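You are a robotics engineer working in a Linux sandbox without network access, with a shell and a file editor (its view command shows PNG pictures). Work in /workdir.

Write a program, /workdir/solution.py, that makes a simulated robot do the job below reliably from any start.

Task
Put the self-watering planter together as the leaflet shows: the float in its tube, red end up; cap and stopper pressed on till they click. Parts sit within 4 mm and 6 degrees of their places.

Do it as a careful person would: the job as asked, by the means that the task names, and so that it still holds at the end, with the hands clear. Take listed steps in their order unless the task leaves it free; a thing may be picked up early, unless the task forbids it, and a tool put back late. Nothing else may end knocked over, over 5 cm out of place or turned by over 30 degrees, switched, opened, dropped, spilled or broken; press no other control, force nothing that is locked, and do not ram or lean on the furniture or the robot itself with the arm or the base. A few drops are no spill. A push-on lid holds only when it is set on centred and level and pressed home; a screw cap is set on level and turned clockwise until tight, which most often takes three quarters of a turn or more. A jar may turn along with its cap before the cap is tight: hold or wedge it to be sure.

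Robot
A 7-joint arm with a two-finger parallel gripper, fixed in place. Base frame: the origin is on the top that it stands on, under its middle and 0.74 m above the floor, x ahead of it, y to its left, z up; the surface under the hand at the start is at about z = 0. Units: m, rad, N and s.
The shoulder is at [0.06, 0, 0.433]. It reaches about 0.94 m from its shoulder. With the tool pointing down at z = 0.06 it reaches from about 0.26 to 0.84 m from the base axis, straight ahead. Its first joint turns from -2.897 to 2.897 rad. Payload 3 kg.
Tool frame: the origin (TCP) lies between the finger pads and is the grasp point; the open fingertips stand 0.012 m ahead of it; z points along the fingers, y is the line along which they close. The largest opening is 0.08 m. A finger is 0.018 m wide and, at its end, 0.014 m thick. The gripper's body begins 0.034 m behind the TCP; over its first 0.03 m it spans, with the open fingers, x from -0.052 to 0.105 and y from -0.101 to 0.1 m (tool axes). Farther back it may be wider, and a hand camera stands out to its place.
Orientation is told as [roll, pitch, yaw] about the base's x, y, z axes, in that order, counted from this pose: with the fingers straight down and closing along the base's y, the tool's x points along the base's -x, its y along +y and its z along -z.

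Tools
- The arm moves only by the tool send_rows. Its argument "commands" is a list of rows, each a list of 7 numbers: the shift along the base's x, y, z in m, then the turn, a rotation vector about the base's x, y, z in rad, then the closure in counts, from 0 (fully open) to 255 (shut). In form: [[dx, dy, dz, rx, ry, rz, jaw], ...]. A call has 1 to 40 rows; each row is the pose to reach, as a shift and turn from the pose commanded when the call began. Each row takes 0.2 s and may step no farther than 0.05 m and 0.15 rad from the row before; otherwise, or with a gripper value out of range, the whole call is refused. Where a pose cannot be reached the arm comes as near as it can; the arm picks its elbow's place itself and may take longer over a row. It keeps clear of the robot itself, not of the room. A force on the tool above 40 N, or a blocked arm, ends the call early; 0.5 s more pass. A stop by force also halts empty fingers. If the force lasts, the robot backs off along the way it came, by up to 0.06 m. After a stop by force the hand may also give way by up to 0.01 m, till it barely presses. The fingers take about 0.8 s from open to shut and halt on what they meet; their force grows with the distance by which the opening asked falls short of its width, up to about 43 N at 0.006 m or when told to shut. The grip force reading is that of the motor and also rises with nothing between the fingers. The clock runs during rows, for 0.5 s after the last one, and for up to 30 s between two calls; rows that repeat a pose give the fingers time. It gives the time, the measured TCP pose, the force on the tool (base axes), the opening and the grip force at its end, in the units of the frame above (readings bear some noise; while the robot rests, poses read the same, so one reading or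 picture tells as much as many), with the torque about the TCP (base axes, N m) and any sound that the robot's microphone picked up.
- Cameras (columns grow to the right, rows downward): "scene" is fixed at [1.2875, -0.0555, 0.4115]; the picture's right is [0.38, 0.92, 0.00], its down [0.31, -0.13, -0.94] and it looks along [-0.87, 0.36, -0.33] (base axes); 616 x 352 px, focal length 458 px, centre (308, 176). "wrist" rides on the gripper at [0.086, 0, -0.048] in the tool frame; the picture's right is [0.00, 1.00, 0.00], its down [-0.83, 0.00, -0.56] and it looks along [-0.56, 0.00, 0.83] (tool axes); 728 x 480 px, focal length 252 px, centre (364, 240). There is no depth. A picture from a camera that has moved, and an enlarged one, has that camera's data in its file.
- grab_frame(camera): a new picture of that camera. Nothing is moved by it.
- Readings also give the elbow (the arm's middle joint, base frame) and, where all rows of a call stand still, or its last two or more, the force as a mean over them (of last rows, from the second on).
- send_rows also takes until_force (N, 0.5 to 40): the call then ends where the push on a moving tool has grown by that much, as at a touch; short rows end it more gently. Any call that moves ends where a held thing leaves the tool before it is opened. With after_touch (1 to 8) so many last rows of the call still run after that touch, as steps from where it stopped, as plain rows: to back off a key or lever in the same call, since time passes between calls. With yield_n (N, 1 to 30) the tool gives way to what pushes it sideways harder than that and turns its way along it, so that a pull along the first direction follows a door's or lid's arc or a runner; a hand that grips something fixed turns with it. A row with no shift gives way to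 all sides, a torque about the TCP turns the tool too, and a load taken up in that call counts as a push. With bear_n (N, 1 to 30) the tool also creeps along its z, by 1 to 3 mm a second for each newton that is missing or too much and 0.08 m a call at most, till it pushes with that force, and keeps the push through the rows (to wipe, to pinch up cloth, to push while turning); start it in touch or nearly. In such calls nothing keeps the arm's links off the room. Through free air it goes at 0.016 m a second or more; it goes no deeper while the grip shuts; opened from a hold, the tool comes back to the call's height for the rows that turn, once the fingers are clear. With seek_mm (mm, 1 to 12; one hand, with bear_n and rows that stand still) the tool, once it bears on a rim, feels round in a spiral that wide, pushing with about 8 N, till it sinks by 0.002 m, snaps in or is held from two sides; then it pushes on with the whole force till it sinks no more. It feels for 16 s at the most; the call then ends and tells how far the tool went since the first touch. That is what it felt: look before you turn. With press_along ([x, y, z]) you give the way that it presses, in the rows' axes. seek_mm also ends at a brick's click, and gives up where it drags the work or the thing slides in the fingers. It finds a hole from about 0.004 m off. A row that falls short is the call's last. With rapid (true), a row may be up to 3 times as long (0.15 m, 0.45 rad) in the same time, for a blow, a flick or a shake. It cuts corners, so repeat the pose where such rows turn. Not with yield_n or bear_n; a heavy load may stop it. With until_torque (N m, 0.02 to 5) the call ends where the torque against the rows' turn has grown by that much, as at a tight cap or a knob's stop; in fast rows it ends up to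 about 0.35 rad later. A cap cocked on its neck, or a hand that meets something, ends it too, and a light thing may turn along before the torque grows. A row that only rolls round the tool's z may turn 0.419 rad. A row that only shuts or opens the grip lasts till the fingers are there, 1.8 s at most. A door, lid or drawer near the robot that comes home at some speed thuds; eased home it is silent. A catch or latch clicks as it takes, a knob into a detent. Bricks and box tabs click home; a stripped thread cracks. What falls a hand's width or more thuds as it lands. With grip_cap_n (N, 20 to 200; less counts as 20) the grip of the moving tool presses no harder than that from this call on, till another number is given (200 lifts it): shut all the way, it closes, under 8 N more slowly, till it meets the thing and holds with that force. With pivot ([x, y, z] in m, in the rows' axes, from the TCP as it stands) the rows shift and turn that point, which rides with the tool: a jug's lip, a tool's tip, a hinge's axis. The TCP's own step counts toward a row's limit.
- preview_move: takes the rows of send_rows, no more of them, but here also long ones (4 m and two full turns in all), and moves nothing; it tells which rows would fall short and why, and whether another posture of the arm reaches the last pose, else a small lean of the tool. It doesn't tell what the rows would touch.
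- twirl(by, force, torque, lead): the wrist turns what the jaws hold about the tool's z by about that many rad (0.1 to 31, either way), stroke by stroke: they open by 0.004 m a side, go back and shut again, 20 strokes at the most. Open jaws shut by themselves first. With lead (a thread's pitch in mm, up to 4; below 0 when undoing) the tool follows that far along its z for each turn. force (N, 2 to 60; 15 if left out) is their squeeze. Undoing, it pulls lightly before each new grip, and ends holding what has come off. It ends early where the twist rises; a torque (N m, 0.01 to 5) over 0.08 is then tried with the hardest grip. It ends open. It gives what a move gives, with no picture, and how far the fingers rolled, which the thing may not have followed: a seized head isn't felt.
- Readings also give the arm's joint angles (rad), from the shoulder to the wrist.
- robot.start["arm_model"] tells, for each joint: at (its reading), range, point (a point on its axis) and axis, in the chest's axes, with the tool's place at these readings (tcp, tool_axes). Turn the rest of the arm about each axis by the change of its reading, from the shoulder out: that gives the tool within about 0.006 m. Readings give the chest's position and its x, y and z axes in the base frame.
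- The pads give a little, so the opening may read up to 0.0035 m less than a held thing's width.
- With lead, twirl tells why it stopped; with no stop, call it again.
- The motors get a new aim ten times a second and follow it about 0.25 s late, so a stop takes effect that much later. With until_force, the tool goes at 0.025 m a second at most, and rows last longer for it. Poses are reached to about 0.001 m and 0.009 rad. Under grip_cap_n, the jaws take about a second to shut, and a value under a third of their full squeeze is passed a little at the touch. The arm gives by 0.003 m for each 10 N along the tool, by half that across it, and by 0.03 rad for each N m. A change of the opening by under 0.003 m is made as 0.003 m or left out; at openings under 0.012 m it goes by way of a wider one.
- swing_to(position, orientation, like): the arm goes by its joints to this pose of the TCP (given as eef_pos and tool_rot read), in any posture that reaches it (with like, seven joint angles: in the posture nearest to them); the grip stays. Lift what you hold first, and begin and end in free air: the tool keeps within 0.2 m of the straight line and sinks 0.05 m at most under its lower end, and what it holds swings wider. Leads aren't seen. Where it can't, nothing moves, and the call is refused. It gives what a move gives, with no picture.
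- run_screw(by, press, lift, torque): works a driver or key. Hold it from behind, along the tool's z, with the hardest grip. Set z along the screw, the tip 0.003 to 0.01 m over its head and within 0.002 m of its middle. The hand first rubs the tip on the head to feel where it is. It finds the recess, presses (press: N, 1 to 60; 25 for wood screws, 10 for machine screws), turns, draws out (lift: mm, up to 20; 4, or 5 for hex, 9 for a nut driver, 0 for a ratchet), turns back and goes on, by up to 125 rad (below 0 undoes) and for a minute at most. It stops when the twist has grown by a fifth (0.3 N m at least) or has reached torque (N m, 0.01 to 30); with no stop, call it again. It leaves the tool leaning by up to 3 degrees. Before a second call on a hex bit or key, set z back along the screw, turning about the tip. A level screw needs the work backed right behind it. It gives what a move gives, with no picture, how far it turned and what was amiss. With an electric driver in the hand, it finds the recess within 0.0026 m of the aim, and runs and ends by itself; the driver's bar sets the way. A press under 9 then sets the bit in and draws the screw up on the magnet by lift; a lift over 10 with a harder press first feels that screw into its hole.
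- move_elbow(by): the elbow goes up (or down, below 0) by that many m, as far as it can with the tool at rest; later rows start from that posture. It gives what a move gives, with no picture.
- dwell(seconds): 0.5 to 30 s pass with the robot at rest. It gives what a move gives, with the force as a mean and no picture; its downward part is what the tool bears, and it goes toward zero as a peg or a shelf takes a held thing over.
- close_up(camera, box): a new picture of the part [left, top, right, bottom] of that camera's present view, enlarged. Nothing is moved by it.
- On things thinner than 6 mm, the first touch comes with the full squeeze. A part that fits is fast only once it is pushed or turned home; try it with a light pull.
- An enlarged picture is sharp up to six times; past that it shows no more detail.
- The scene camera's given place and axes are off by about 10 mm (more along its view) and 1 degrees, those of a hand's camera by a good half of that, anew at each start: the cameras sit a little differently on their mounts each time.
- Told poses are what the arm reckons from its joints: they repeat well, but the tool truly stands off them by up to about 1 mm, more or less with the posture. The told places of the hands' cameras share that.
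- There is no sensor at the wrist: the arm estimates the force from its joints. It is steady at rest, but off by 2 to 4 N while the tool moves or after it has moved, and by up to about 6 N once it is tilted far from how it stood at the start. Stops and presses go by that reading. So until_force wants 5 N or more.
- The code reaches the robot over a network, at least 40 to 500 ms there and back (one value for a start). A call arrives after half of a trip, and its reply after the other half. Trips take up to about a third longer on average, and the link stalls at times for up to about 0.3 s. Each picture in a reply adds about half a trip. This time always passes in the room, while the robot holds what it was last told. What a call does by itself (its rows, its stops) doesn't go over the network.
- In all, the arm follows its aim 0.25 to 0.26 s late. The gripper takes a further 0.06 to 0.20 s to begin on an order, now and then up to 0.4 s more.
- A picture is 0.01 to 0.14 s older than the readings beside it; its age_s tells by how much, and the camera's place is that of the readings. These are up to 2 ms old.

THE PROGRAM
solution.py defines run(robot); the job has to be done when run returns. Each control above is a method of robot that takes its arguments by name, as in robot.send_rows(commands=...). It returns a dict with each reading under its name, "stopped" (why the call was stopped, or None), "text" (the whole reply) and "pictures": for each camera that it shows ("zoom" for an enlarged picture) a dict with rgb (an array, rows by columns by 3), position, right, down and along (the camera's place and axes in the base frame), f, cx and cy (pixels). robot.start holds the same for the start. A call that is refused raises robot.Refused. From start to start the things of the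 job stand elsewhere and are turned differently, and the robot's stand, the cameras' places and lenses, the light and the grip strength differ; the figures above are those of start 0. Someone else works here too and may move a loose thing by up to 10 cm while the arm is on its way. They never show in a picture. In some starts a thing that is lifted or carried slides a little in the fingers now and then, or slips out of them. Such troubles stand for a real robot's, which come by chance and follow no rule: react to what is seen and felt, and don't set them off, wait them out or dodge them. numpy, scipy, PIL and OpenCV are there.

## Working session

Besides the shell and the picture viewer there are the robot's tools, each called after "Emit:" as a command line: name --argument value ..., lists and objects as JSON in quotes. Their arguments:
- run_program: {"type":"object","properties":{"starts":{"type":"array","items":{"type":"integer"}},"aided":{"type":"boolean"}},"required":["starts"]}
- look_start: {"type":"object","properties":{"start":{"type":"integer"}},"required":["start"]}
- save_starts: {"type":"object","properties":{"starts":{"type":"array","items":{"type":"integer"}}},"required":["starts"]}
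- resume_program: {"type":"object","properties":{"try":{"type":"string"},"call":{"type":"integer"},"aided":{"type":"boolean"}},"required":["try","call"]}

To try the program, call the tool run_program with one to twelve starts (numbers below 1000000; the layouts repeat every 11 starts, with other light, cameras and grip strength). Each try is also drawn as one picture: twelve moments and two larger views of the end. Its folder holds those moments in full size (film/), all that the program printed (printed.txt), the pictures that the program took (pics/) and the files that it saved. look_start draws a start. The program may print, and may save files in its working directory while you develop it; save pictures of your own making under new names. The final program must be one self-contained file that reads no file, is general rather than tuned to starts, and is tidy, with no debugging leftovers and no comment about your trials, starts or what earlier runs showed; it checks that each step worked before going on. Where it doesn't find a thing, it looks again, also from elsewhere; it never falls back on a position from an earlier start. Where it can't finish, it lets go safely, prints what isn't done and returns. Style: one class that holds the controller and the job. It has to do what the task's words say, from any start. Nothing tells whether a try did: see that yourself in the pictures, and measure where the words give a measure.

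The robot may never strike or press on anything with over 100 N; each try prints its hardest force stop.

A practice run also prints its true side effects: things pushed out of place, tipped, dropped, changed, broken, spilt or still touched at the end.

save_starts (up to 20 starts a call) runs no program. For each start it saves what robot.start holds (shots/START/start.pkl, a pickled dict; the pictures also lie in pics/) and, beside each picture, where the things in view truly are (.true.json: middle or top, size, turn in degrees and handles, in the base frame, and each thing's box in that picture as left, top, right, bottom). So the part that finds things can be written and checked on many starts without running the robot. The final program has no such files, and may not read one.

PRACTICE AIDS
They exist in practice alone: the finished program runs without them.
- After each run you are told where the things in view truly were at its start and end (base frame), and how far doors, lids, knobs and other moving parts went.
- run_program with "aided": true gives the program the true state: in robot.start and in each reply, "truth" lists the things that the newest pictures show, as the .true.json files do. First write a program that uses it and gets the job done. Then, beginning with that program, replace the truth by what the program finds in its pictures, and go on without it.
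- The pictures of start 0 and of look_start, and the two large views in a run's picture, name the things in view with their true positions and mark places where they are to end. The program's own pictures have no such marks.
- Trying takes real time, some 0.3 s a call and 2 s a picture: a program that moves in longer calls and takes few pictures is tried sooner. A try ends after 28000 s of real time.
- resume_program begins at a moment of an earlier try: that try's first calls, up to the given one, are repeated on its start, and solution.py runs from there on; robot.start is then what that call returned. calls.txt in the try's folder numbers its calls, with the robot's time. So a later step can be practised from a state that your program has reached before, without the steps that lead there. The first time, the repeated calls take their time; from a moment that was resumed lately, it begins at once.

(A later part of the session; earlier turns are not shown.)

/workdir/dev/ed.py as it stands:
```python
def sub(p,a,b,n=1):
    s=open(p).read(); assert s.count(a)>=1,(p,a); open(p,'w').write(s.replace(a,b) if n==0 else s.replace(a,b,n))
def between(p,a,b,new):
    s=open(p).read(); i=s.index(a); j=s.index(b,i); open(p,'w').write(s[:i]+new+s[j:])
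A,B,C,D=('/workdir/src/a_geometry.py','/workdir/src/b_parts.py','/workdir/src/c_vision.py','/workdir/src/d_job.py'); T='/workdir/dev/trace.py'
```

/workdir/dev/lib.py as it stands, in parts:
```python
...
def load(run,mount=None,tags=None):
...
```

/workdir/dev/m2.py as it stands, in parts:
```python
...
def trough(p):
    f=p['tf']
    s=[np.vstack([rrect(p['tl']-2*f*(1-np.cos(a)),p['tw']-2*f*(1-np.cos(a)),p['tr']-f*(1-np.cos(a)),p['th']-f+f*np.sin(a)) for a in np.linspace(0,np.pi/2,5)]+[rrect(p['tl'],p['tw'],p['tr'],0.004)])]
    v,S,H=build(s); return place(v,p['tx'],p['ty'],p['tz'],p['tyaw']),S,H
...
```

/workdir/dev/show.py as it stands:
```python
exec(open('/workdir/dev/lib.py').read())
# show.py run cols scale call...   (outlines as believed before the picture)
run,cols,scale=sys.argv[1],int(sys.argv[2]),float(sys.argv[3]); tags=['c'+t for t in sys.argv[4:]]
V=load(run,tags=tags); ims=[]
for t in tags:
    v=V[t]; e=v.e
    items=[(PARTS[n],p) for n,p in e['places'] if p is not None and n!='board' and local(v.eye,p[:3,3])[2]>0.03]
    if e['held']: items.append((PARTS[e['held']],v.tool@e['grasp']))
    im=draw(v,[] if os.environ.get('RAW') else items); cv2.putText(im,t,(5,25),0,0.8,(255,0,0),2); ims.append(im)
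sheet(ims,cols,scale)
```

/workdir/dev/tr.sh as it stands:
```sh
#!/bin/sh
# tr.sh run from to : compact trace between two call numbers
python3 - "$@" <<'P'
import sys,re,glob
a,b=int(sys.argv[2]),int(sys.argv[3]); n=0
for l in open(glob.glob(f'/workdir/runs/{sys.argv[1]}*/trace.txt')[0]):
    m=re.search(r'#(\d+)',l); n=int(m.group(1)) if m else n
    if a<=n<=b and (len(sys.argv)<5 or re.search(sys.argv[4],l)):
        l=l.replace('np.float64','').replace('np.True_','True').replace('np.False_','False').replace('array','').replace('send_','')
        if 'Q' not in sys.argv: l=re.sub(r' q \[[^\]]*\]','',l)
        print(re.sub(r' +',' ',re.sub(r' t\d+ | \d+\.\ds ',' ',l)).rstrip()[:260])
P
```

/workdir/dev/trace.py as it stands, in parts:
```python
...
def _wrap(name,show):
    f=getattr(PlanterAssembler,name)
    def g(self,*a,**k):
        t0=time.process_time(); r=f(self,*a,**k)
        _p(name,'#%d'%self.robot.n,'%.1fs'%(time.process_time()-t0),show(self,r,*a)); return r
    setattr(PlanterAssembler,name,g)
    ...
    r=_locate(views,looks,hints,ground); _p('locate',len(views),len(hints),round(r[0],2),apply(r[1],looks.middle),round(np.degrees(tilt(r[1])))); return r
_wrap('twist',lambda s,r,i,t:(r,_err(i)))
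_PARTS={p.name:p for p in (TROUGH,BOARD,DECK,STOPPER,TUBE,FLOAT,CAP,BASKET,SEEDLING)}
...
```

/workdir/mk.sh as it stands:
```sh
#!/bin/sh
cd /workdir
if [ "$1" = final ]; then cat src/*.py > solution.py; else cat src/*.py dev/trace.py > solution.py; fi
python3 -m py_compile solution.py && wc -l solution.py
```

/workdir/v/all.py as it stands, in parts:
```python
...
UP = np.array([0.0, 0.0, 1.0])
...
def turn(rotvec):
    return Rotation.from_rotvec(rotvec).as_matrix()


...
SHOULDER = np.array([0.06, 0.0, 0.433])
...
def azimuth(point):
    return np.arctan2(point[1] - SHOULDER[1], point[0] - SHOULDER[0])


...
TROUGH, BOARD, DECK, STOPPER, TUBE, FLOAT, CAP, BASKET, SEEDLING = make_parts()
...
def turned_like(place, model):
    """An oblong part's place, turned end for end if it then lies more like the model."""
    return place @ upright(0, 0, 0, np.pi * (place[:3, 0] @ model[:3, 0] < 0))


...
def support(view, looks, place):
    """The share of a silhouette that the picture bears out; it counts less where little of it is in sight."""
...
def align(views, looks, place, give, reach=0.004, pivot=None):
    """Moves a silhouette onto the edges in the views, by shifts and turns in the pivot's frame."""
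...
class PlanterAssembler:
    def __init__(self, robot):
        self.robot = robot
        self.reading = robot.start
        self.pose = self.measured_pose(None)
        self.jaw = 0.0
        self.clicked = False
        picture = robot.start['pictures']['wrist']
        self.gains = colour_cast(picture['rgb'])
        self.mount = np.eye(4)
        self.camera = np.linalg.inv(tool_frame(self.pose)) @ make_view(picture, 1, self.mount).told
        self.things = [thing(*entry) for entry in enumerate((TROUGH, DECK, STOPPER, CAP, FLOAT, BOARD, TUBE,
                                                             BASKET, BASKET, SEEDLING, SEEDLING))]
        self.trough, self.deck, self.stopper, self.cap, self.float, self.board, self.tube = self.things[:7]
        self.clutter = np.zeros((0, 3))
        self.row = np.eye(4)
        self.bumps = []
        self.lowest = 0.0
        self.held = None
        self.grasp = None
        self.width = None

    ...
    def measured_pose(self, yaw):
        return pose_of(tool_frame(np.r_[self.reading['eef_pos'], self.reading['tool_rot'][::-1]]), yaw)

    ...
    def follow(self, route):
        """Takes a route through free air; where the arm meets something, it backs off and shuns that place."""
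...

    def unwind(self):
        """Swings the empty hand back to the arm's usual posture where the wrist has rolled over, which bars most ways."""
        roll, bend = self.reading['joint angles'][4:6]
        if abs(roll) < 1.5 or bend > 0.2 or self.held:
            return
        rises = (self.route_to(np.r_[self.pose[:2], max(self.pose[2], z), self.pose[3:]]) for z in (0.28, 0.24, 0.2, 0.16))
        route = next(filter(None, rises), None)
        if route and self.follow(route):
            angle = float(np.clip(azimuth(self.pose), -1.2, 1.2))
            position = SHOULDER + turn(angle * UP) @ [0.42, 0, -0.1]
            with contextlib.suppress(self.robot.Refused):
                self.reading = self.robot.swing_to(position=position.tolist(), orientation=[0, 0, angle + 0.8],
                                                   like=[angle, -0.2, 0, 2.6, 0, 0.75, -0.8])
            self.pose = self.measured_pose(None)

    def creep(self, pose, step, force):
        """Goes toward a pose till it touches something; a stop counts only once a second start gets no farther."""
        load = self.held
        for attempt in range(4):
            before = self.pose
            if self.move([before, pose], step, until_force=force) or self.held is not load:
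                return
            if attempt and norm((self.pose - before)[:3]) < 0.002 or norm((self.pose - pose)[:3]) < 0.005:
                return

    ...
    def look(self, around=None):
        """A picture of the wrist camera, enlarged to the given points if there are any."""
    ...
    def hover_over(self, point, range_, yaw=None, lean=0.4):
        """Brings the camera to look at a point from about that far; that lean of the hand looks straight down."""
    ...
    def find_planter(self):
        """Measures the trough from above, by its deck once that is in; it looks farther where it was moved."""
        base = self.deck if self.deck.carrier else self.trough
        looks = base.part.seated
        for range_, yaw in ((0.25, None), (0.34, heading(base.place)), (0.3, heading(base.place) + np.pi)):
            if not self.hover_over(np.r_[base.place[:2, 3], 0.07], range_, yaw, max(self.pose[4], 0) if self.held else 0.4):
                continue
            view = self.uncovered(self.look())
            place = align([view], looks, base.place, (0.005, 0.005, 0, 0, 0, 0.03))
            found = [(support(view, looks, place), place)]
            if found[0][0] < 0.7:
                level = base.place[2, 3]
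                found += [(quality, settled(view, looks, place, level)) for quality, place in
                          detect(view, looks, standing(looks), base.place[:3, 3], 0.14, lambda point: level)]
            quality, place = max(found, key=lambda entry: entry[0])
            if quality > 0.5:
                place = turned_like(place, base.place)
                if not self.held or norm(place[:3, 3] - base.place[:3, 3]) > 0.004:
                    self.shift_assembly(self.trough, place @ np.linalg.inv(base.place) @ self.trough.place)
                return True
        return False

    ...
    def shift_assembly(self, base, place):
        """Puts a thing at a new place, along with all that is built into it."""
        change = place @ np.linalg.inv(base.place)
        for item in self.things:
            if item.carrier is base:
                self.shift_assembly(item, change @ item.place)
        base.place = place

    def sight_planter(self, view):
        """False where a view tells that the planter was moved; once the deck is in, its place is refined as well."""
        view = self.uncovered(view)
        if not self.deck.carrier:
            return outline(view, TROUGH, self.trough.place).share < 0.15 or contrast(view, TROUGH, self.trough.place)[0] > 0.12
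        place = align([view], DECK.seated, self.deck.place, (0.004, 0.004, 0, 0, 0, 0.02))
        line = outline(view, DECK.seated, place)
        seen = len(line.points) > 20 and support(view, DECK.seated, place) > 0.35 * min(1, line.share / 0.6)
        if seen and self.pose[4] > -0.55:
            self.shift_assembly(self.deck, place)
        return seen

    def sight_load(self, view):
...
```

View /workdir/v/a.png

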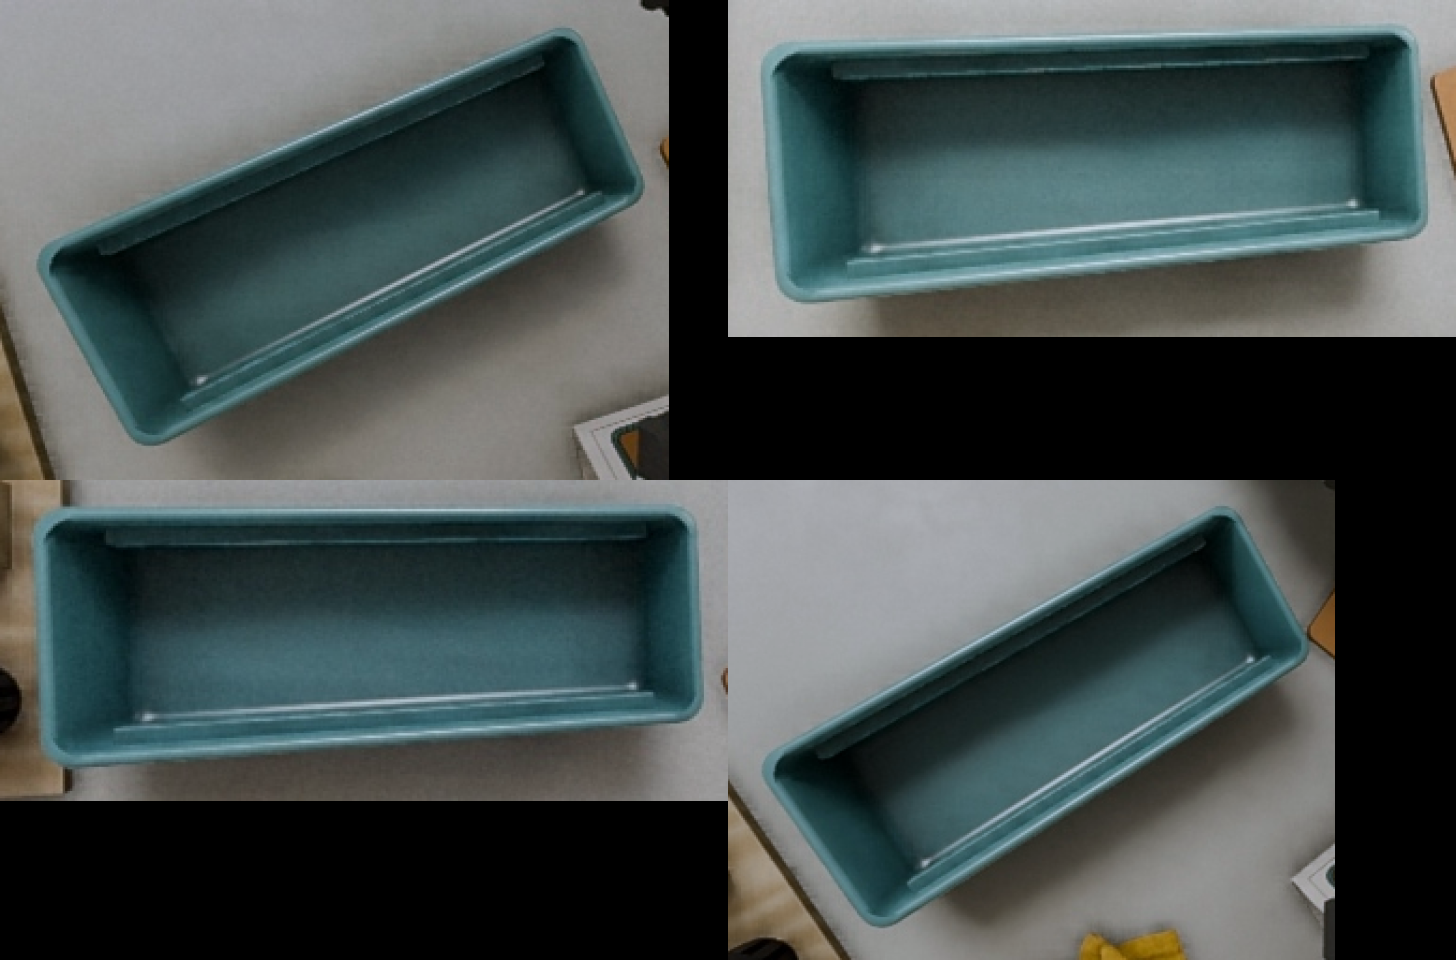

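```bash
cd /workdir; cat > /tmp/e3.py <<'E'
exec(open('dev/ed.py').read())
between(D,"    def unwind(self):","    def creep(self",'''    def unwind(self):
        """Where the wrist has rolled over, which bars most ways, swings the arm back to how it began, in the free air there."""
        if abs(self.reading['joint angles'][4]) < 1.6 or self.held:
            return
        angle = azimuth(self.home['position']) - azimuth(self.pose)
        point = SHOULDER + turn(angle * UP) @ (self.pose[:3] - SHOULDER)
        goals = (np.r_[point[:2], max(point[2], z), self.pose[3] + angle, self.pose[4:]] for z in (0.26, 0.2, 0.15))
        route = next(filter(None, map(self.route_to, goals)), None)
        if route and self.follow(route):
            with contextlib.suppress(self.robot.Refused):
                self.reading = self.robot.swing_to(**self.home)
            self.pose = self.measured_pose(None)

''')
sub(D,'''        self.jaw = 0.0
''','''        self.home = dict(position=list(robot.start['eef_pos']), orientation=list(robot.start['tool_rot']),
                         like=list(robot.start['joint angles']))
        self.jaw = 0.0
''')
sub(D,'''                place = turned_like(place, base.place)
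''','''                place = turned_like(place, base.place)
                if base is self.trough and not self.held and self.hover_over(place[:3, 3] + 0.07 * UP, 0.25, self.pose[3] + np.pi):
                    place = align([view, self.look()], looks, place, (0.005, 0.005, 0, 0, 0, 0.03))
''')
sub(T,"_wrap('twist'","_wrap('low_way',lambda s,r,g:np.array(r)[:,:4].round(2).tolist() if r else r)\n_wrap('twist'")
E
python3 /tmp/e3.py; ./mk.sh; python3 dev/show.py 033_start34 2 1 199 203 206 212; dev/tr.sh 033_start34 196 215 | grep -v "off \[" | cut -c1-150
```

```text
2029 solution.py
 #196 [0.736 0.317 0.104] [ 2.36 -0. 0. ] gap 0.0332 F [-1.5, -0.6, 0.7]
pick #196 (True, 'seedling', '')
 #198 [0.257 0.268 0.161] [ 2.37 -0. -0. ] gap 0.0332 F [-0.6, 1.4, 0.8]
sight_load #199 ('seedling@[0.257 0.268 0.148] err[-1.7 2.7 -0.2] dyaw-0.0 tilt0.5/0', (0.55))
sight_planter #199 (False, 'deck@[0.313 0.27 0.07 ] err[-0. 2.5 0.4] dyaw0.1 tilt0.0/0')
 #201 [0.321 0.263 0.252] [ 2.36 0. -0. ] gap 0.0332 F [-2.4, -0.8, 1.9]
 #204 [0.267 0.269 0.336] [ 0. -0. 0.] gap 0.0332 F [0.4, -0.9, 0.9]
 #207 [0.332 0.271 0.336] [2.69 0. 0. ] gap 0.0332 F [-1.4, -1.2, -1.3]
 #208 [0.343 0.27 0.299] [-3.14 -0. 0. ] gap 0.0332 F [-2.1, -0.6, 0.9]
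find_planter #209 (False, 'trough@[0.313 0.269 0.035] err[0.6 1.4 0. ] dyaw0.4 tilt0.0/0')
 #211 [0.257 0.269 0.16 ] [ 2.38 -0.01 -0. ] gap 0.0332 F [-1.6, 0.9, 0.9]
sight_load #212 ('seedling@[0.257 0.269 0.147] err[-0.9 2.8 0.6] dyaw1.6 tilt1.6/1', (0.55))
sight_planter #212 (False, 'deck@[0.313 0.27 0.07 ] err[-0. 2.5 0.4] dyaw0.1 tilt0.0/0')
 #213 [0.256 0.268 0.139] [ 2.35 0.02 -0. ] gap 0.0332 F [-2.8, 0.4, 1.1] 15
 #214 [0.257 0.268 0.093] [2.36 0.02 0. ] gap 0.0332 F [-1.1, 1.6, 2.5] 6 row 22: touch
lower #214 (True, 'seedling', ([ 0.3, -0.2, 0.1]), 0, ([ 2.36, 0.02, -0. ]))
 #215 [0.257 0.269 0.093] [2.36 0.02 0. ] gap 0.0544 F [-1.1, 1.7, 2.8]Traceback (most recent call last):
  File "/workdir/dev/show.py", line 6, in <module>
    v=V[t]; e=v.e
      ~^^^
KeyError: 'c203'
```

View /workdir/v/a.png

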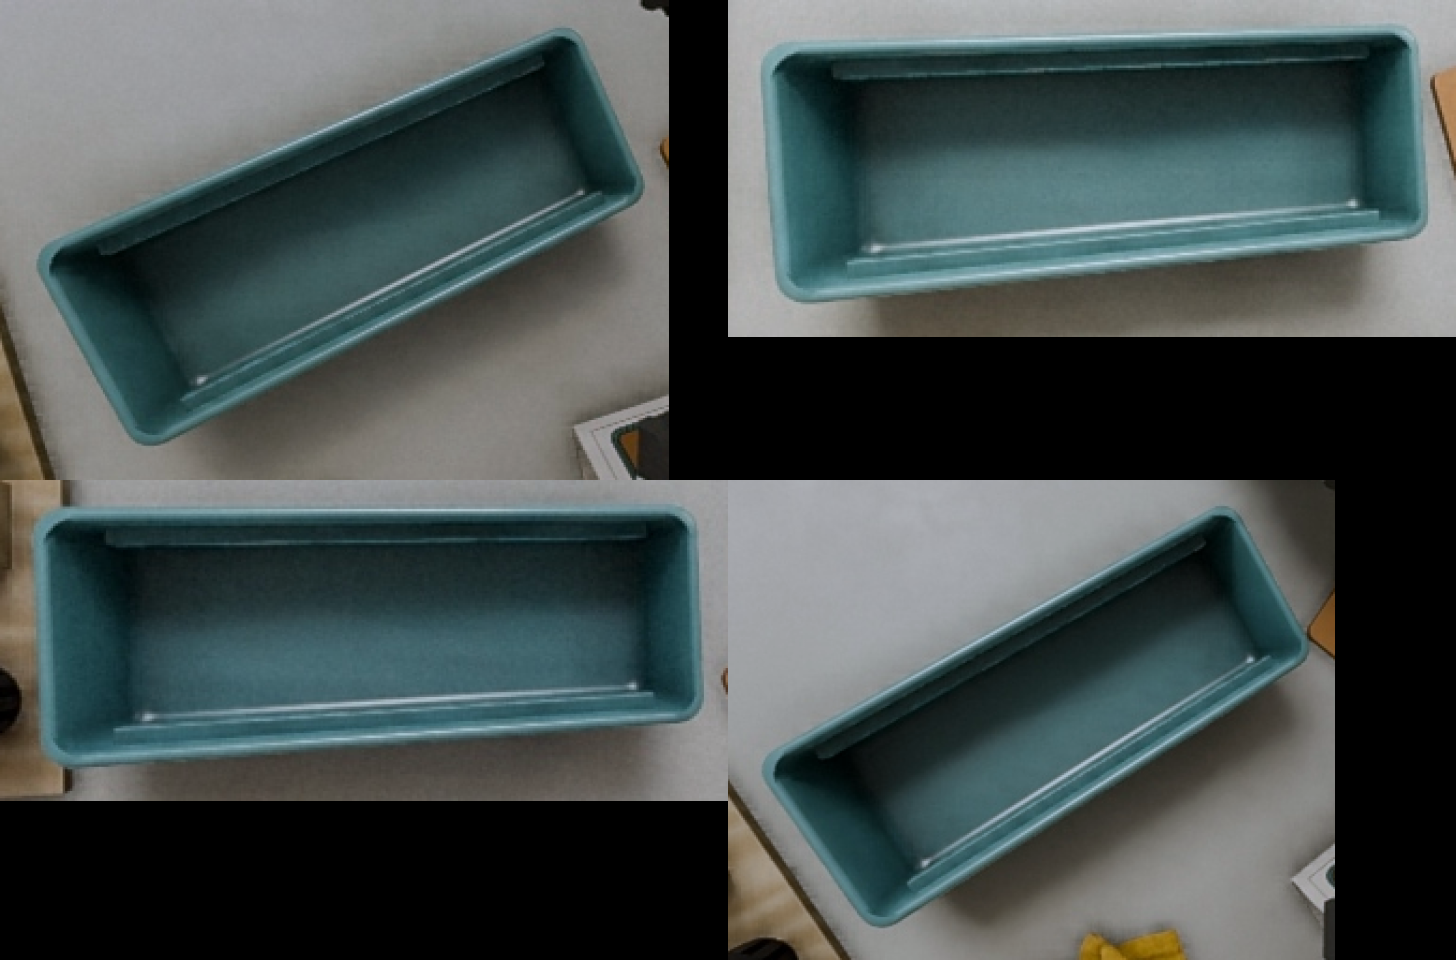

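```bash
cd /workdir; cat dev/show.py; python3 dev/show.py 033_start34 2 1 199 202 205 209
```

```text
exec(open('/workdir/dev/lib.py').read())
# show.py run cols scale call...   (outlines as believed before the picture)
run,cols,scale=sys.argv[1],int(sys.argv[2]),float(sys.argv[3]); tags=['c'+t for t in sys.argv[4:]]
V=load(run,tags=tags); ims=[]
for t in tags:
    v=V[t]; e=v.e
    items=[(PARTS[n],p) for n,p in e['places'] if p is not None and n!='board' and local(v.eye,p[:3,3])[2]>0.03]
    if e['held']: items.append((PARTS[e['held']],v.tool@e['grasp']))
    im=draw(v,[] if os.environ.get('RAW') else items); cv2.putText(im,t,(5,25),0,0.8,(255,0,0),2); ims.append(im)
sheet(ims,cols,scale)
```

View /workdir/v/a.png

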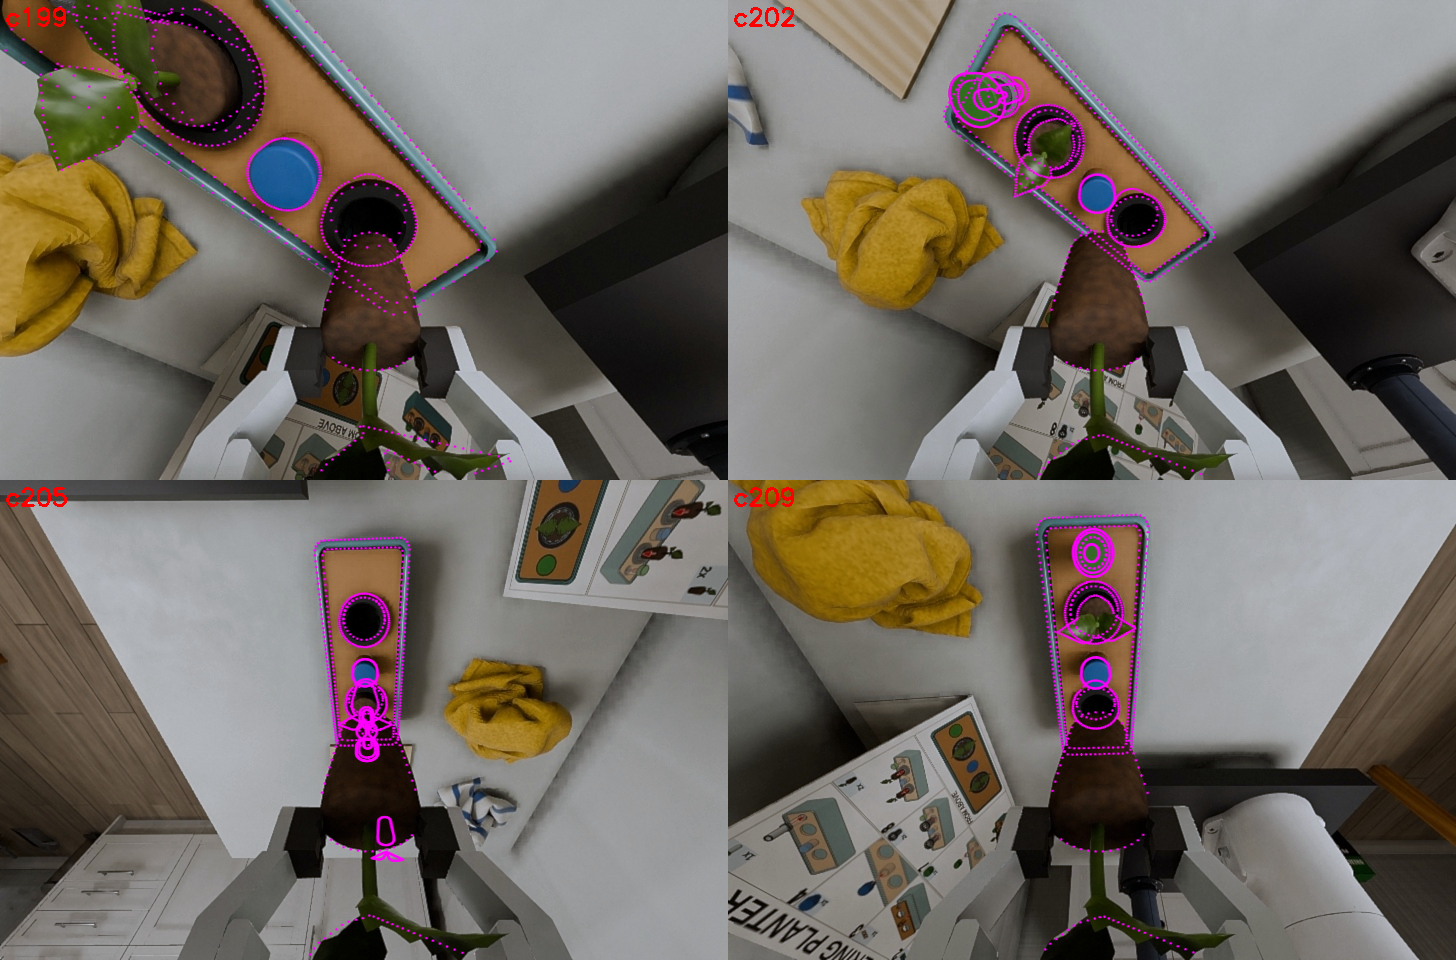

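```bash
cd /workdir; cat > /tmp/e4.py <<'E'
exec(open('dev/ed.py').read())
sub(D,'''            self.shift_assembly(self.deck, place)
        return seen
''','''            self.shift_assembly(self.deck, place)
        return seen or support(view, TROUGH, align([view], TROUGH, self.trough.place, (0.002, 0.002, 0, 0, 0, 0.01))) > 0.4
''')
sub('/workdir/dev/show.py',"tags=['c'+t for t in sys.argv[4:]]\n","ALL=[int(e['tag'][1:]) for e in pickle.load(open(glob.glob(f'/workdir/runs/{run}*/log.pkl')[0],'rb')) if 'scene' not in e['pics']]\ntags=['c%d'%min(ALL,key=lambda n:abs(n-int(t))) for t in sys.argv[4:]]\n")
E
python3 /tmp/e4.py; ./mk.sh
```

```text
2029 solution.py
```

Emit:
run_program --starts '[30,28,32,41]' --aided true

```text
start 30: the program ran to its end; ended at 206 s after 273 calls; force stops 0; side effects: none; picture: runs/034_start30/film.png
truly, at the start (base frame, m): planter trough middle [0.016, 0.448, 0.035], turned 28.0 degrees; planter deck middle [-0.226, 0.197, 0.012], turned 66.0 degrees; gauge tube middle [0.219, 0.552, 0.061], turned 45.0 degrees; gauge float middle [0.262, 0.594, 0.053], turned 45.0 degrees; net basket middle [0.155, 0.601, 0.032], turned 45.0 degrees; seedling plug middle [0.254, 0.7, 0.056], turned 45.0 degrees; net basket middle [0.206, 0.652, 0.032], turned 45.0 degrees; seedling plug middle [0.299, 0.745, 0.056], turned 45.0 degrees; filler stopper middle [0.353, 0.686, 0.021], turned 45.0 degrees; gauge cap middle [0.307, 0.64, 0.016], turned 45.0 degrees; yellow t-shirt middle [-0.058, 0.66, 0.032], its own corners (two of the hem, then the upper outer ends) [[0.001, 0.608, 0.001], [-0.056, 0.652, 0.001], [-0.024, 0.765, 0.001], [-0.074, 0.567, 0.001]], the middle of its top edge [-0.102, 0.735, 0.005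], 20% lying open
truly, at the end (base frame, m): planter trough middle [0.016, 0.448, 0.035], turned 28.0 degrees; planter deck middle [-0.226, 0.197, 0.012], turned 66.0 degrees; gauge tube middle [0.219, 0.552, 0.061], turned 45.0 degrees; gauge float middle [0.262, 0.594, 0.053], turned 45.0 degrees; net basket middle [0.155, 0.601, 0.032], turned 45.0 degrees; seedling plug middle [0.254, 0.7, 0.056], turned 45.0 degrees; net basket middle [0.206, 0.652, 0.032], turned 45.0 degrees; seedling plug middle [0.299, 0.745, 0.056], turned 45.0 degrees; filler stopper middle [0.353, 0.686, 0.021], turned 45.0 degrees; gauge cap middle [0.307, 0.64, 0.016], turned 45.0 degrees; yellow t-shirt middle [-0.058, 0.66, 0.032], its own corners (two of the hem, then the upper outer ends) [[0.001, 0.608, 0.001], [-0.056, 0.652, 0.001], [-0.024, 0.765, 0.001], [-0.074, 0.567, 0.001]], the middle of its top edge [-0.102, 0.735, 0.005], 20% lying open; seedling board middle [0.251, 0.647, 0.018], turned 45.0 degrees
Not done: the deck is not in its place, nor is what follows it in the leaflet.

start 28: the program ran to its end; ended at 537 s after 254 calls; force stops 0; side effects: none; picture: runs/034_start28/film.png
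truly, at the start (base frame, m): planter trough middle [0.305, 0.3, 0.035], turned -11.0 degrees; planter deck middle [0.012, 0.276, 0.012], turned 16.0 degrees; gauge tube middle [0.544, 0.23, 0.061], turned 0.0 degrees; gauge float middle [0.604, 0.23, 0.053], turned 0.0 degrees; net basket middle [0.533, 0.309, 0.032], turned 0.0 degrees; seedling plug middle [0.673, 0.31, 0.056], turned 0.0 degrees; net basket middle [0.605, 0.31, 0.032], turned 0.0 degrees; seedling plug middle [0.736, 0.31, 0.056], turned 0.0 degrees; filler stopper middle [0.734, 0.23, 0.021], turned 0.0 degrees; gauge cap middle [0.669, 0.23, 0.016], turned 0.0 degrees
truly, at the end (base frame, m): planter trough middle [0.305, 0.3, 0.035], turned -11.0 degrees; planter deck middle [0.305, 0.3, 0.07], turned -11.0 degrees; gauge tube middle [0.41, 0.279, 0.062], turned 7.0 degrees; gauge float middle [0.409, 0.279, 0.058], turned 5.0 degrees; net basket middle [0.36, 0.289, 0.051], turned -3.0 degrees; seedling plug middle [0.361, 0.288, 0.079], turned -11.0 degrees; net basket middle [0.251, 0.31, 0.051], turned -8.0 degrees; seedling plug middle [0.25, 0.309, 0.079], turned -10.0 degrees; filler stopper middle [0.305, 0.3, 0.084], turned -4.0 degrees; gauge cap middle [0.41, 0.279, 0.111], turned 26.0 degrees; planter leaflet middle [0.041, 0.533, 0.133], turned 3.0 degrees; yellow t-shirt middle [0.426, 0.508, 0.032], its own corners (two of the hem, then the upper outer ends) [[0.43, 0.429, 0.001], [0.422, 0.501, 0.001], [0.524, 0.557, 0.001], [0.349, 0.453, 0.001]], the middle of its top edge [0.448, 0.592, 0.005], 20% lying open
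truly, parts that move: brown carton back bottom flap turns from 90 (shut) to 0 (open) degrees: 0 at the start, 0 to 0 on the way, 0 at the end; brown carton front bottom flap turns from 90 (shut) to 0 (open) degrees: 0 at the start, 0 to 0 on the way, 0 at the end; brown carton left bottom flap turns from 90 (shut) to 0 (open) degrees: 0 at the start, 0 to 0 on the way, 0 at the end

start 32: the program ran to its end; ended at 480 s after 208 calls; force stops 0; side effects: none; picture: runs/034_start32/film.png
truly, at the start (base frame, m): planter trough middle [0.428, 0.263, 0.035], turned -5.0 degrees; planter deck middle [0.08, 0.261, 0.012], turned 7.0 degrees; gauge tube middle [0.645, 0.235, 0.061], turned 0.0 degrees; gauge float middle [0.705, 0.235, 0.053], turned 0.0 degrees; net basket middle [0.635, 0.315, 0.032], turned 0.0 degrees; seedling plug middle [0.775, 0.315, 0.056], turned 0.0 degrees; net basket middle [0.707, 0.315, 0.032], turned 0.0 degrees; seedling plug middle [0.838, 0.315, 0.056], turned 0.0 degrees; filler stopper middle [0.835, 0.235, 0.021], turned 0.0 degrees; gauge cap middle [0.77, 0.235, 0.016], turned 0.0 degrees; yellow t-shirt middle [0.526, 0.508, 0.032], its own corners (two of the hem, then the upper outer ends) [[0.531, 0.429, 0.001], [0.522, 0.501, 0.001], [0.624, 0.557, 0.001], [0.449, 0.453, 0.001]], the middle of its top edge [0.548, 0.592, 0.005], 20% lying open; seedling board middle [0.735, 0.28, 0.018], turned 0.0 degrees; planter leaflet middle [0.171, 0.529, 0.133], turned -2.0 degrees
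truly, at the end (base frame, m): planter trough middle [0.428, 0.263, 0.035], turned -5.0 degrees; planter deck middle [0.428, 0.264, 0.07], turned -4.0 degrees; gauge tube middle [0.536, 0.256, 0.062], turned -5.0 degrees; gauge float middle [0.536, 0.256, 0.058], turned 3.0 degrees; net basket middle [0.485, 0.26, 0.051], turned -57.0 degrees; seedling plug middle [0.484, 0.261, 0.079], turned -4.0 degrees; net basket middle [0.373, 0.268, 0.051], turned -19.0 degrees; seedling plug middle [0.374, 0.267, 0.079], turned -5.0 degrees; filler stopper middle [0.428, 0.264, 0.084], turned 20.0 degrees; gauge cap middle [0.536, 0.256, 0.111], turned 18.0 degrees; yellow t-shirt middle [0.526, 0.508, 0.032], its own corners (two of the hem, then the upper outer ends) [[0.531, 0.429, 0.001], [0.522, 0.501, 0.001], [0.624, 0.557, 0.001], [0.449, 0.453, 0.001]], the middle of its top edge [0.548, 0.592, 0.005], 20% lying open; seedling board middle [0.735, 0.28, 0.018], turned 0.0 degrees

start 41: the program ran to its end; ended at 220 s after 272 calls; force stops 0; side effects: none; picture: runs/034_start41/film.png
truly, at the start (base frame, m): planter trough middle [0.016, 0.448, 0.035], turned 28.0 degrees; planter deck middle [-0.226, 0.197, 0.012], turned 66.0 degrees; gauge tube middle [0.219, 0.552, 0.061], turned 45.0 degrees; gauge float middle [0.262, 0.594, 0.053], turned 45.0 degrees; net basket middle [0.155, 0.601, 0.032], turned 45.0 degrees; seedling plug middle [0.254, 0.7, 0.056], turned 45.0 degrees; net basket middle [0.206, 0.652, 0.032], turned 45.0 degrees; seedling plug middle [0.299, 0.745, 0.056], turned 45.0 degrees; filler stopper middle [0.353, 0.686, 0.021], turned 45.0 degrees; gauge cap middle [0.307, 0.64, 0.016], turned 45.0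 degrees
truly, at the end (base frame, m): planter trough middle [0.016, 0.448, 0.035], turned 28.0 degrees; planter deck middle [-0.226, 0.197, 0.012], turned 66.0 degrees; gauge tube middle [0.219, 0.552, 0.061], turned 45.0 degrees; gauge float middle [0.262, 0.594, 0.053], turned 45.0 degrees; net basket middle [0.155, 0.601, 0.032], turned 45.0 degrees; seedling plug middle [0.254, 0.7, 0.056], turned 45.0 degrees; net basket middle [0.206, 0.652, 0.032], turned 45.0 degrees; seedling plug middle [0.299, 0.745, 0.056], turned 45.0 degrees; filler stopper middle [0.353, 0.686, 0.021], turned 45.0 degrees; gauge cap middle [0.307, 0.64, 0.016], turned 45.0 degrees; yellow t-shirt middle [-0.058, 0.66, 0.032], its own corners (two of the hem, then the upper outer ends) [[0.001, 0.608, 0.001], [-0.056, 0.652, 0.001], [-0.024, 0.765, 0.001], [-0.074, 0.567, 0.001]], the middle of its top edge [-0.102, 0.735, 0.005], 20% lying open; seedling board middle [0.251, 0.647, 0.018], turned 45.0 degrees
Not done: the deck is not in its place, nor is what follows it in the leaflet.
```

```bash
cd /workdir; dev/tr.sh 034_start30 26 40 "." Q | grep -v "off \[" | cut -c1-250; grep preview runs/034_start30/trace.txt | sed -E 's/.*rows: row ([0-9]+).*\(row [0-9]+: ([^;]*);.*/\1 \2/' | sort | uniq -c | sort -rn | head;  grep preview runs/034_start41/trace.txt | sed -E 's/.*preview ([0-9]+) rows: row ([0-9]+).*\(row [0-9]+: ([^;]*);.*/\1 \2 \3/' | sort | uniq -c | sort -rn | head; echo; dev/tr.sh 034_start28 30 70 "." Q | grep -v "off \[" | cut -c1-200 | head -60
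```

```text
 #26 [-0.014 0.395 0.243] [-2.09 0.4 0. ] gap 0.0801 F [2.2, 1.1, 0.0] q [ 1.1 -0.1 0.5 2.8 -1.1 0.2 -1.4]
 #29 [0.037 0.487 0.242] [1.49 0.4 0. ] gap 0.0801 F [1.2, 0.6, 0.6] q [ 1.2 0.3 0.4 2.1 -0.1 1.1 0.2]
 #30 [0.048 0.501 0.243] [1.05 0.4 0. ] gap 0.0801 F [0.1, 0.5, 0.9] q [1.2 0.4 0.4 2.1 0.1 1.1 0.5]
find_planter #31 (True, 'trough@[0.017 0.449 0.035] err[1.3 0.7 0. ] dyaw-0.3 tilt0.0/0')
STEP #31 deck
plan #31 ('deck', None)
 #32 preview 18 rows: row 11, 12, 13, 14, 15, 16, 17 (row 11: the arm would meet the robot's body; short by 0.006 m and 0.017 rad; another posture of th
 #33 preview 15 rows: row 2, 3, 4, 5, 6, 7, 8, 9 (row 2: joint 1, 7 at its end (1 is at the shoulder); short by 0.108 m and 0.96 rad; another posture of
 #34 preview 20 rows: row 13, 14, 15, 16, 17, 18, 19 (row 13: the arm would meet the robot's body; short by 0.006 m and 0.017 rad; another posture of th
 #35 preview 18 rows: row 11, 12, 13, 14, 15, 16, 17 (row 11: the arm would meet the robot's body; short by 0.005 m and 0.017 rad; another posture of th
 #36 preview 15 rows: row 2, 3, 4, 5, 6, 7 (row 2: the arm would meet the robot's body; short by 0.085 m and 0.768 rad; another posture of the arm reach
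 #37 preview 20 rows: row 13, 14, 15, 16, 17, 18, 19 (row 13: the arm would meet the robot's body; short by 0.005 m and 0.017 rad; another posture of th
 #38 preview 18 rows: row 11, 12, 13, 14, 15, 16, 17 (row 11: the arm would meet the robot's body; short by 0.006 m and 0.017 rad; another posture of th
 #39 preview 15 rows: row 2, 3, 4, 5, 6, 7, 8, 9 (row 2: joint 1, 7 at its end (1 is at the shoulder); short by 0.108 m and 0.96 rad; another posture of
 #40 preview 20 rows: row 13, 14, 15, 16, 17, 18, 19 (row 13: the arm would meet the robot's body; short by 0.006 m and 0.017 rad; another posture of th
     80 13 the arm would meet the robot's body
     80 11 the arm would meet the robot's body
     40 2 the arm would meet the robot's body
     40 2 joint 1, 7 at its end (1 is at the shoulder)
     40 22 14 the arm would meet the robot's body
     40 20 12 the arm would meet the robot's body
     36 21 14 the arm would meet the robot's body
     36 19 12 the arm would meet the robot's body
     20 17 2 joint 7 at its end (1 is at the shoulder)
     20 17 2 joint 1, 7 at its end (1 is at the shoulder)
     18 16 2 joint 7 at its end (1 is at the shoulder)
     18 16 2 joint 1, 7 at its end (1 is at the shoulder)
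      4 20 14 the arm would meet the robot's body
      4 18 12 the arm would meet the robot's body

 #30 [0.358 0.268 0.242] [-0.52 0.4 -0. ] gap 0.0802 F [-3.5, 1.5, 0.1] q [ 1.3 0. -0.7 2.6 0.5 0.8 0.7]
find_planter #31 (True, 'trough@[0.305 0.3 0.035] err[-0.4 -0.4 -0. ] dyaw0.1 tilt0.0/0')
STEP #31 deck
plan #32 ('deck', (([0.011, 0.277, 0.019, 4.605, 0. , 0. ]), (0.048), ([0., 0., 1.]), (2.06)))
 #33 [0.358 0.268 0.242] [-0.52 0.4 -0. ] gap 0.0479 F [-3.4, 1.5, 0.1] q [ 1.3 0. -0.7 2.6 0.5 0.8 0.7]
 #34 [0.171 0.323 0.105] [2.04 0.2 0. ] gap 0.0479 F [0.6, -0.8, 0.6] q [ 1.8 0.4 -0.4 2.7 0.1 0.2 -0.8]
 #35 [0.012 0.276 0.074] [-1.68 -0. -0. ] gap 0.0479 F [0.0, -0.6, -0.2] q [ 2.1 0.6 -0.5 2.9 -0.9 -0.3 -2.1]
refresh #36 (True, 'deck@[0.012 0.277 0.012] err[-0.1 0.8 -0. ] dyaw0.1 tilt0.0/0')
 #37 [0.011 0.277 0.075] [-1.68 0. 0. ] gap 0.0479 F [0.0, -0.1, -1.3] q [ 2.1 0.6 -0.5 2.9 -0.9 -0.3 -2.1]
 #38 [0.012 0.277 0.019] [-1.68 0. 0. ] gap 0.0479 F [-0.7, -1.4, 1.2] q [ 2.1 0.8 -0.5 2.8 -0.7 -0.5 -2.1] 7
between_fingers #39 (True, 'deck@[0.012 0.277 0.012] err[-0.1 0.8 -0. ] dyaw0.1 tilt0.0/0')
 #40 [0.011 0.277 0.019] [-1.68 -0. 0.01] gap 0.0293 F [-0.7, 0.6, 1.4] q [ 2.1 0.8 -0.5 2.8 -0.8 -0.5 -2.1]
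 #41 [0.013 0.306 0.118] [-1.68 0. -0. ] gap 0.0293 F [-1.0, 0.2, -1.5] q [ 1.5 0.3 -0. 2.8 -1. -0. -2.1]
pick #41 (True, 'deck', '')
low_way #41 [[0.01, 0.31, 0.12, 4.6], [0.3, 0.3, 0.12, 4.13]]
 #43 [0.304 0.3 0.115] [-2.16 0. 0. ] gap 0.0293 F [-0.5, 0.4, -1.2] q [ 0.5 0.4 0.2 2.7 -0.7 0.1 -2.7]
sight_load #44 ('deck@[0.304 0.3 0.108] err[-0.1 0.7 -0.3] dyaw0.0 tilt0.7/0', (0.72))
sight_planter #44 (True, 'trough@[0.305 0.3 0.035] err[-0.4 -0.4 -0. ] dyaw0.1 tilt0.0/0')
 #45 [0.305 0.3 0.093] [-2.15 0.01 -0. ] gap 0.0293 F [-1.7, -0.6, -1.9] q [ 0.6 0.5 0.1 2.6 -0.7 0. -2.7] 15
 #46 [0.305 0.3 0.077] [-2.15 0.01 0. ] gap 0.0293 F [-1.4, 1.2, -1.0] q [ 0.7 0.5 0. 2.6 -0.8 0. -2.6] 6 row 10: touch
lower #46 (True, 'deck', ([0.3, 0.4, 0.3]), 0, ([4.13, 0.01, 0. ]))
 #47 [0.305 0.3 0.077] [-2.15 0.01 0. ] gap 0.0372 F [-1.2, 1.4, -0.6] q [ 0.7 0.5 0. 2.6 -0.8 0. -2.6]
 #48 [0.305 0.3 0.143] [-2.15 0.01 0. ] gap 0.0372 F [1.0, -0.1, -1.6] q [ 0.4 0.3 0.3 2.7 -0.6 0.2 -2.8]
insert #48 (True, 'deck')
inspect #49 (True, 'deck@[0.305 0.299 0.071] err[-0.2 0.4 1.1] dyaw-0.1 tilt0.0/0', ([ 0.3, -0.2, 1.1]))
STEP #49 stopper
plan #50 ('stopper', (([ 0.733, 0.23 , 0.032, 2.225, -0.12 , 0. ]), (0.049), ([0., 0., 1.]), (2.92)))
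 #51 [0.305 0.3 0.143] [-2.15 0.01 0. ] gap 0.0483 F [1.0, -0.2, -1.7] q [ 0.4 0.3 0.3 2.7 -0.6 0.2 -2.8]
 #52 [0.733 0.23 0.088] [ 2.23 -0.12 -0. ] gap 0.0483 F [-2.0, -0.1, -0.3] q [ 0.2 1. 0.1 1.4 0. 0.8 -2. ]
refresh #53 (True, 'stopper@[0.733 0.23 0.021] err[-0.8 0.1 -0. ] tilt0.0/0')
 #54 [0.733 0.23 0.087] [ 2.22 -0.12 0. ] gap 0.0483 F [-1.7, 0.1, -1.1] q [ 0.2 1. 0.1 1.4 0. 0.8 -2. ]
 #55 [0.734 0.23 0.032] [ 2.23 -0.12 -0. ] gap 0.0483 F [-0.5, -0.2, -0.1] q [ 0.2 1.2 0.1 1.3 0. 0.7 -2. ] 7
between_fingers #56 (True, 'stopper@[0.733 0.23 0.021] err[-0.8 0.1 -0. ] tilt0.0/0')
 #57 [0.733 0.23 0.032] [ 2.23 -0.12 -0. ] gap 0.0293 F [-0.4, -0.2, 0.0] q [ 0.2 1.2 0.1 1.3 0. 0.7 -2. ]
 #58 [0.733 0.23 0.072] [ 2.22 -0.12 0. ] gap 0.0293 F [0.2, 0.1, -3.4] q [ 0.3 1.1 0.1 1.4 0.1 0.8 -2. ]
pick #58 (True, 'stopper', '')
low_way #58 [[0.73, 0.08, 0.07, 2.22], [0.31, 0.15, 0.07, 2.16]]
 #60 [0.315 0.221 0.132] [ 2.16 -0.12 -0. ] gap 0.0293 F [-1.3, -1.5, -0.7] q [ 0.2 0.3 0.4 2.9 0.3 0. -1.7]
 #61 [0.305 0.3 0.131] [ 2.16 -0.12 -0. ] gap 0.0293 F [-0.9, -1.3, 0.1] q [ 0.5 0.3 0.3 2.7 0.2 0.1 -1.5]
sight_load #62 ('stopper@[0.304 0.3 0.119] err[-0.8 1.5 -0.6] tilt0.1/1', (1.0))
sight_planter #62 (True, 'deck@[0.305 0.299 0.071] err[-0.1 0.2 1.1] dyaw-0.1 tilt0.0/0')
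 #63 [0.305 0.298 0.111] [ 2.17 -0.12 -0. ] gap 0.0293 F [0.5, 0.5, 0.3] q [ 0.6 0.4 0.3 2.7 0.2 0. -1.5] 15
 #64 [0.306 0.299 0.096] [ 2.16 -0.12 0. ] gap 0.0293 F [-0.5, -0.7, 2.2] q [ 0.6 0.5 0.3 2.7 0.2 -0. -1.5] 6 row 9: touch
 #65 [0.306 0.299 0.097] [ 2.16 -0.12 0. ] gap 0.0293 F [-0.7, 0.2, -1.7] q [ 0.6 0.5 0.3 2.7 0.2 -0. -1.5] 12 row 5: touch
 #66 [0.306 0.299 0.096] [ 2.16 -0.12 0. ] gap 0.0293 F [-1.2, 0.6, 0.1] q [ 0.6 0.5 0.3 2.7 0.2 -0. -1.5] 20 row 5: touch
 #67 [0.306 0.299 0.095] [ 2.16 -0.12 0. ] gap 0.0293 F [0.8, 1.0, -0.1] q [ 0.6 0.5 0.3 2.7 0.2 -0. -1.5] 30 snap row 12: touch
lower #67 (True, 'stopper', ([ 0.2, 0.6, -2.8]), 0, ([ 2.16, -0.12, 0. ]))
 #68 [0.305 0.299 0.095] [ 2.16 -0.12 0. ] gap 0.0372 F [0.6, 0.3, -0.2] q [ 0.6 0.5 0.3 2.7 0.2 -0. -1.5]
 #69 [0.305 0.298 0.16 ] [ 2.16 -0.12 0. ] gap 0.0372 F [-1.1, -0.4, -2.6] q [ 0.5 0.2 0.4 2.8 0.2 0.2 -1.5]
insert #69 (True, 'stopper')
inspect #70 (True, 'stopper@[0.305 0.3 0.086] err[-0.9 0.8 2.1] tilt0.0/0', ([0.1, 0.6, 0. ]))
STEP #70 tube
```

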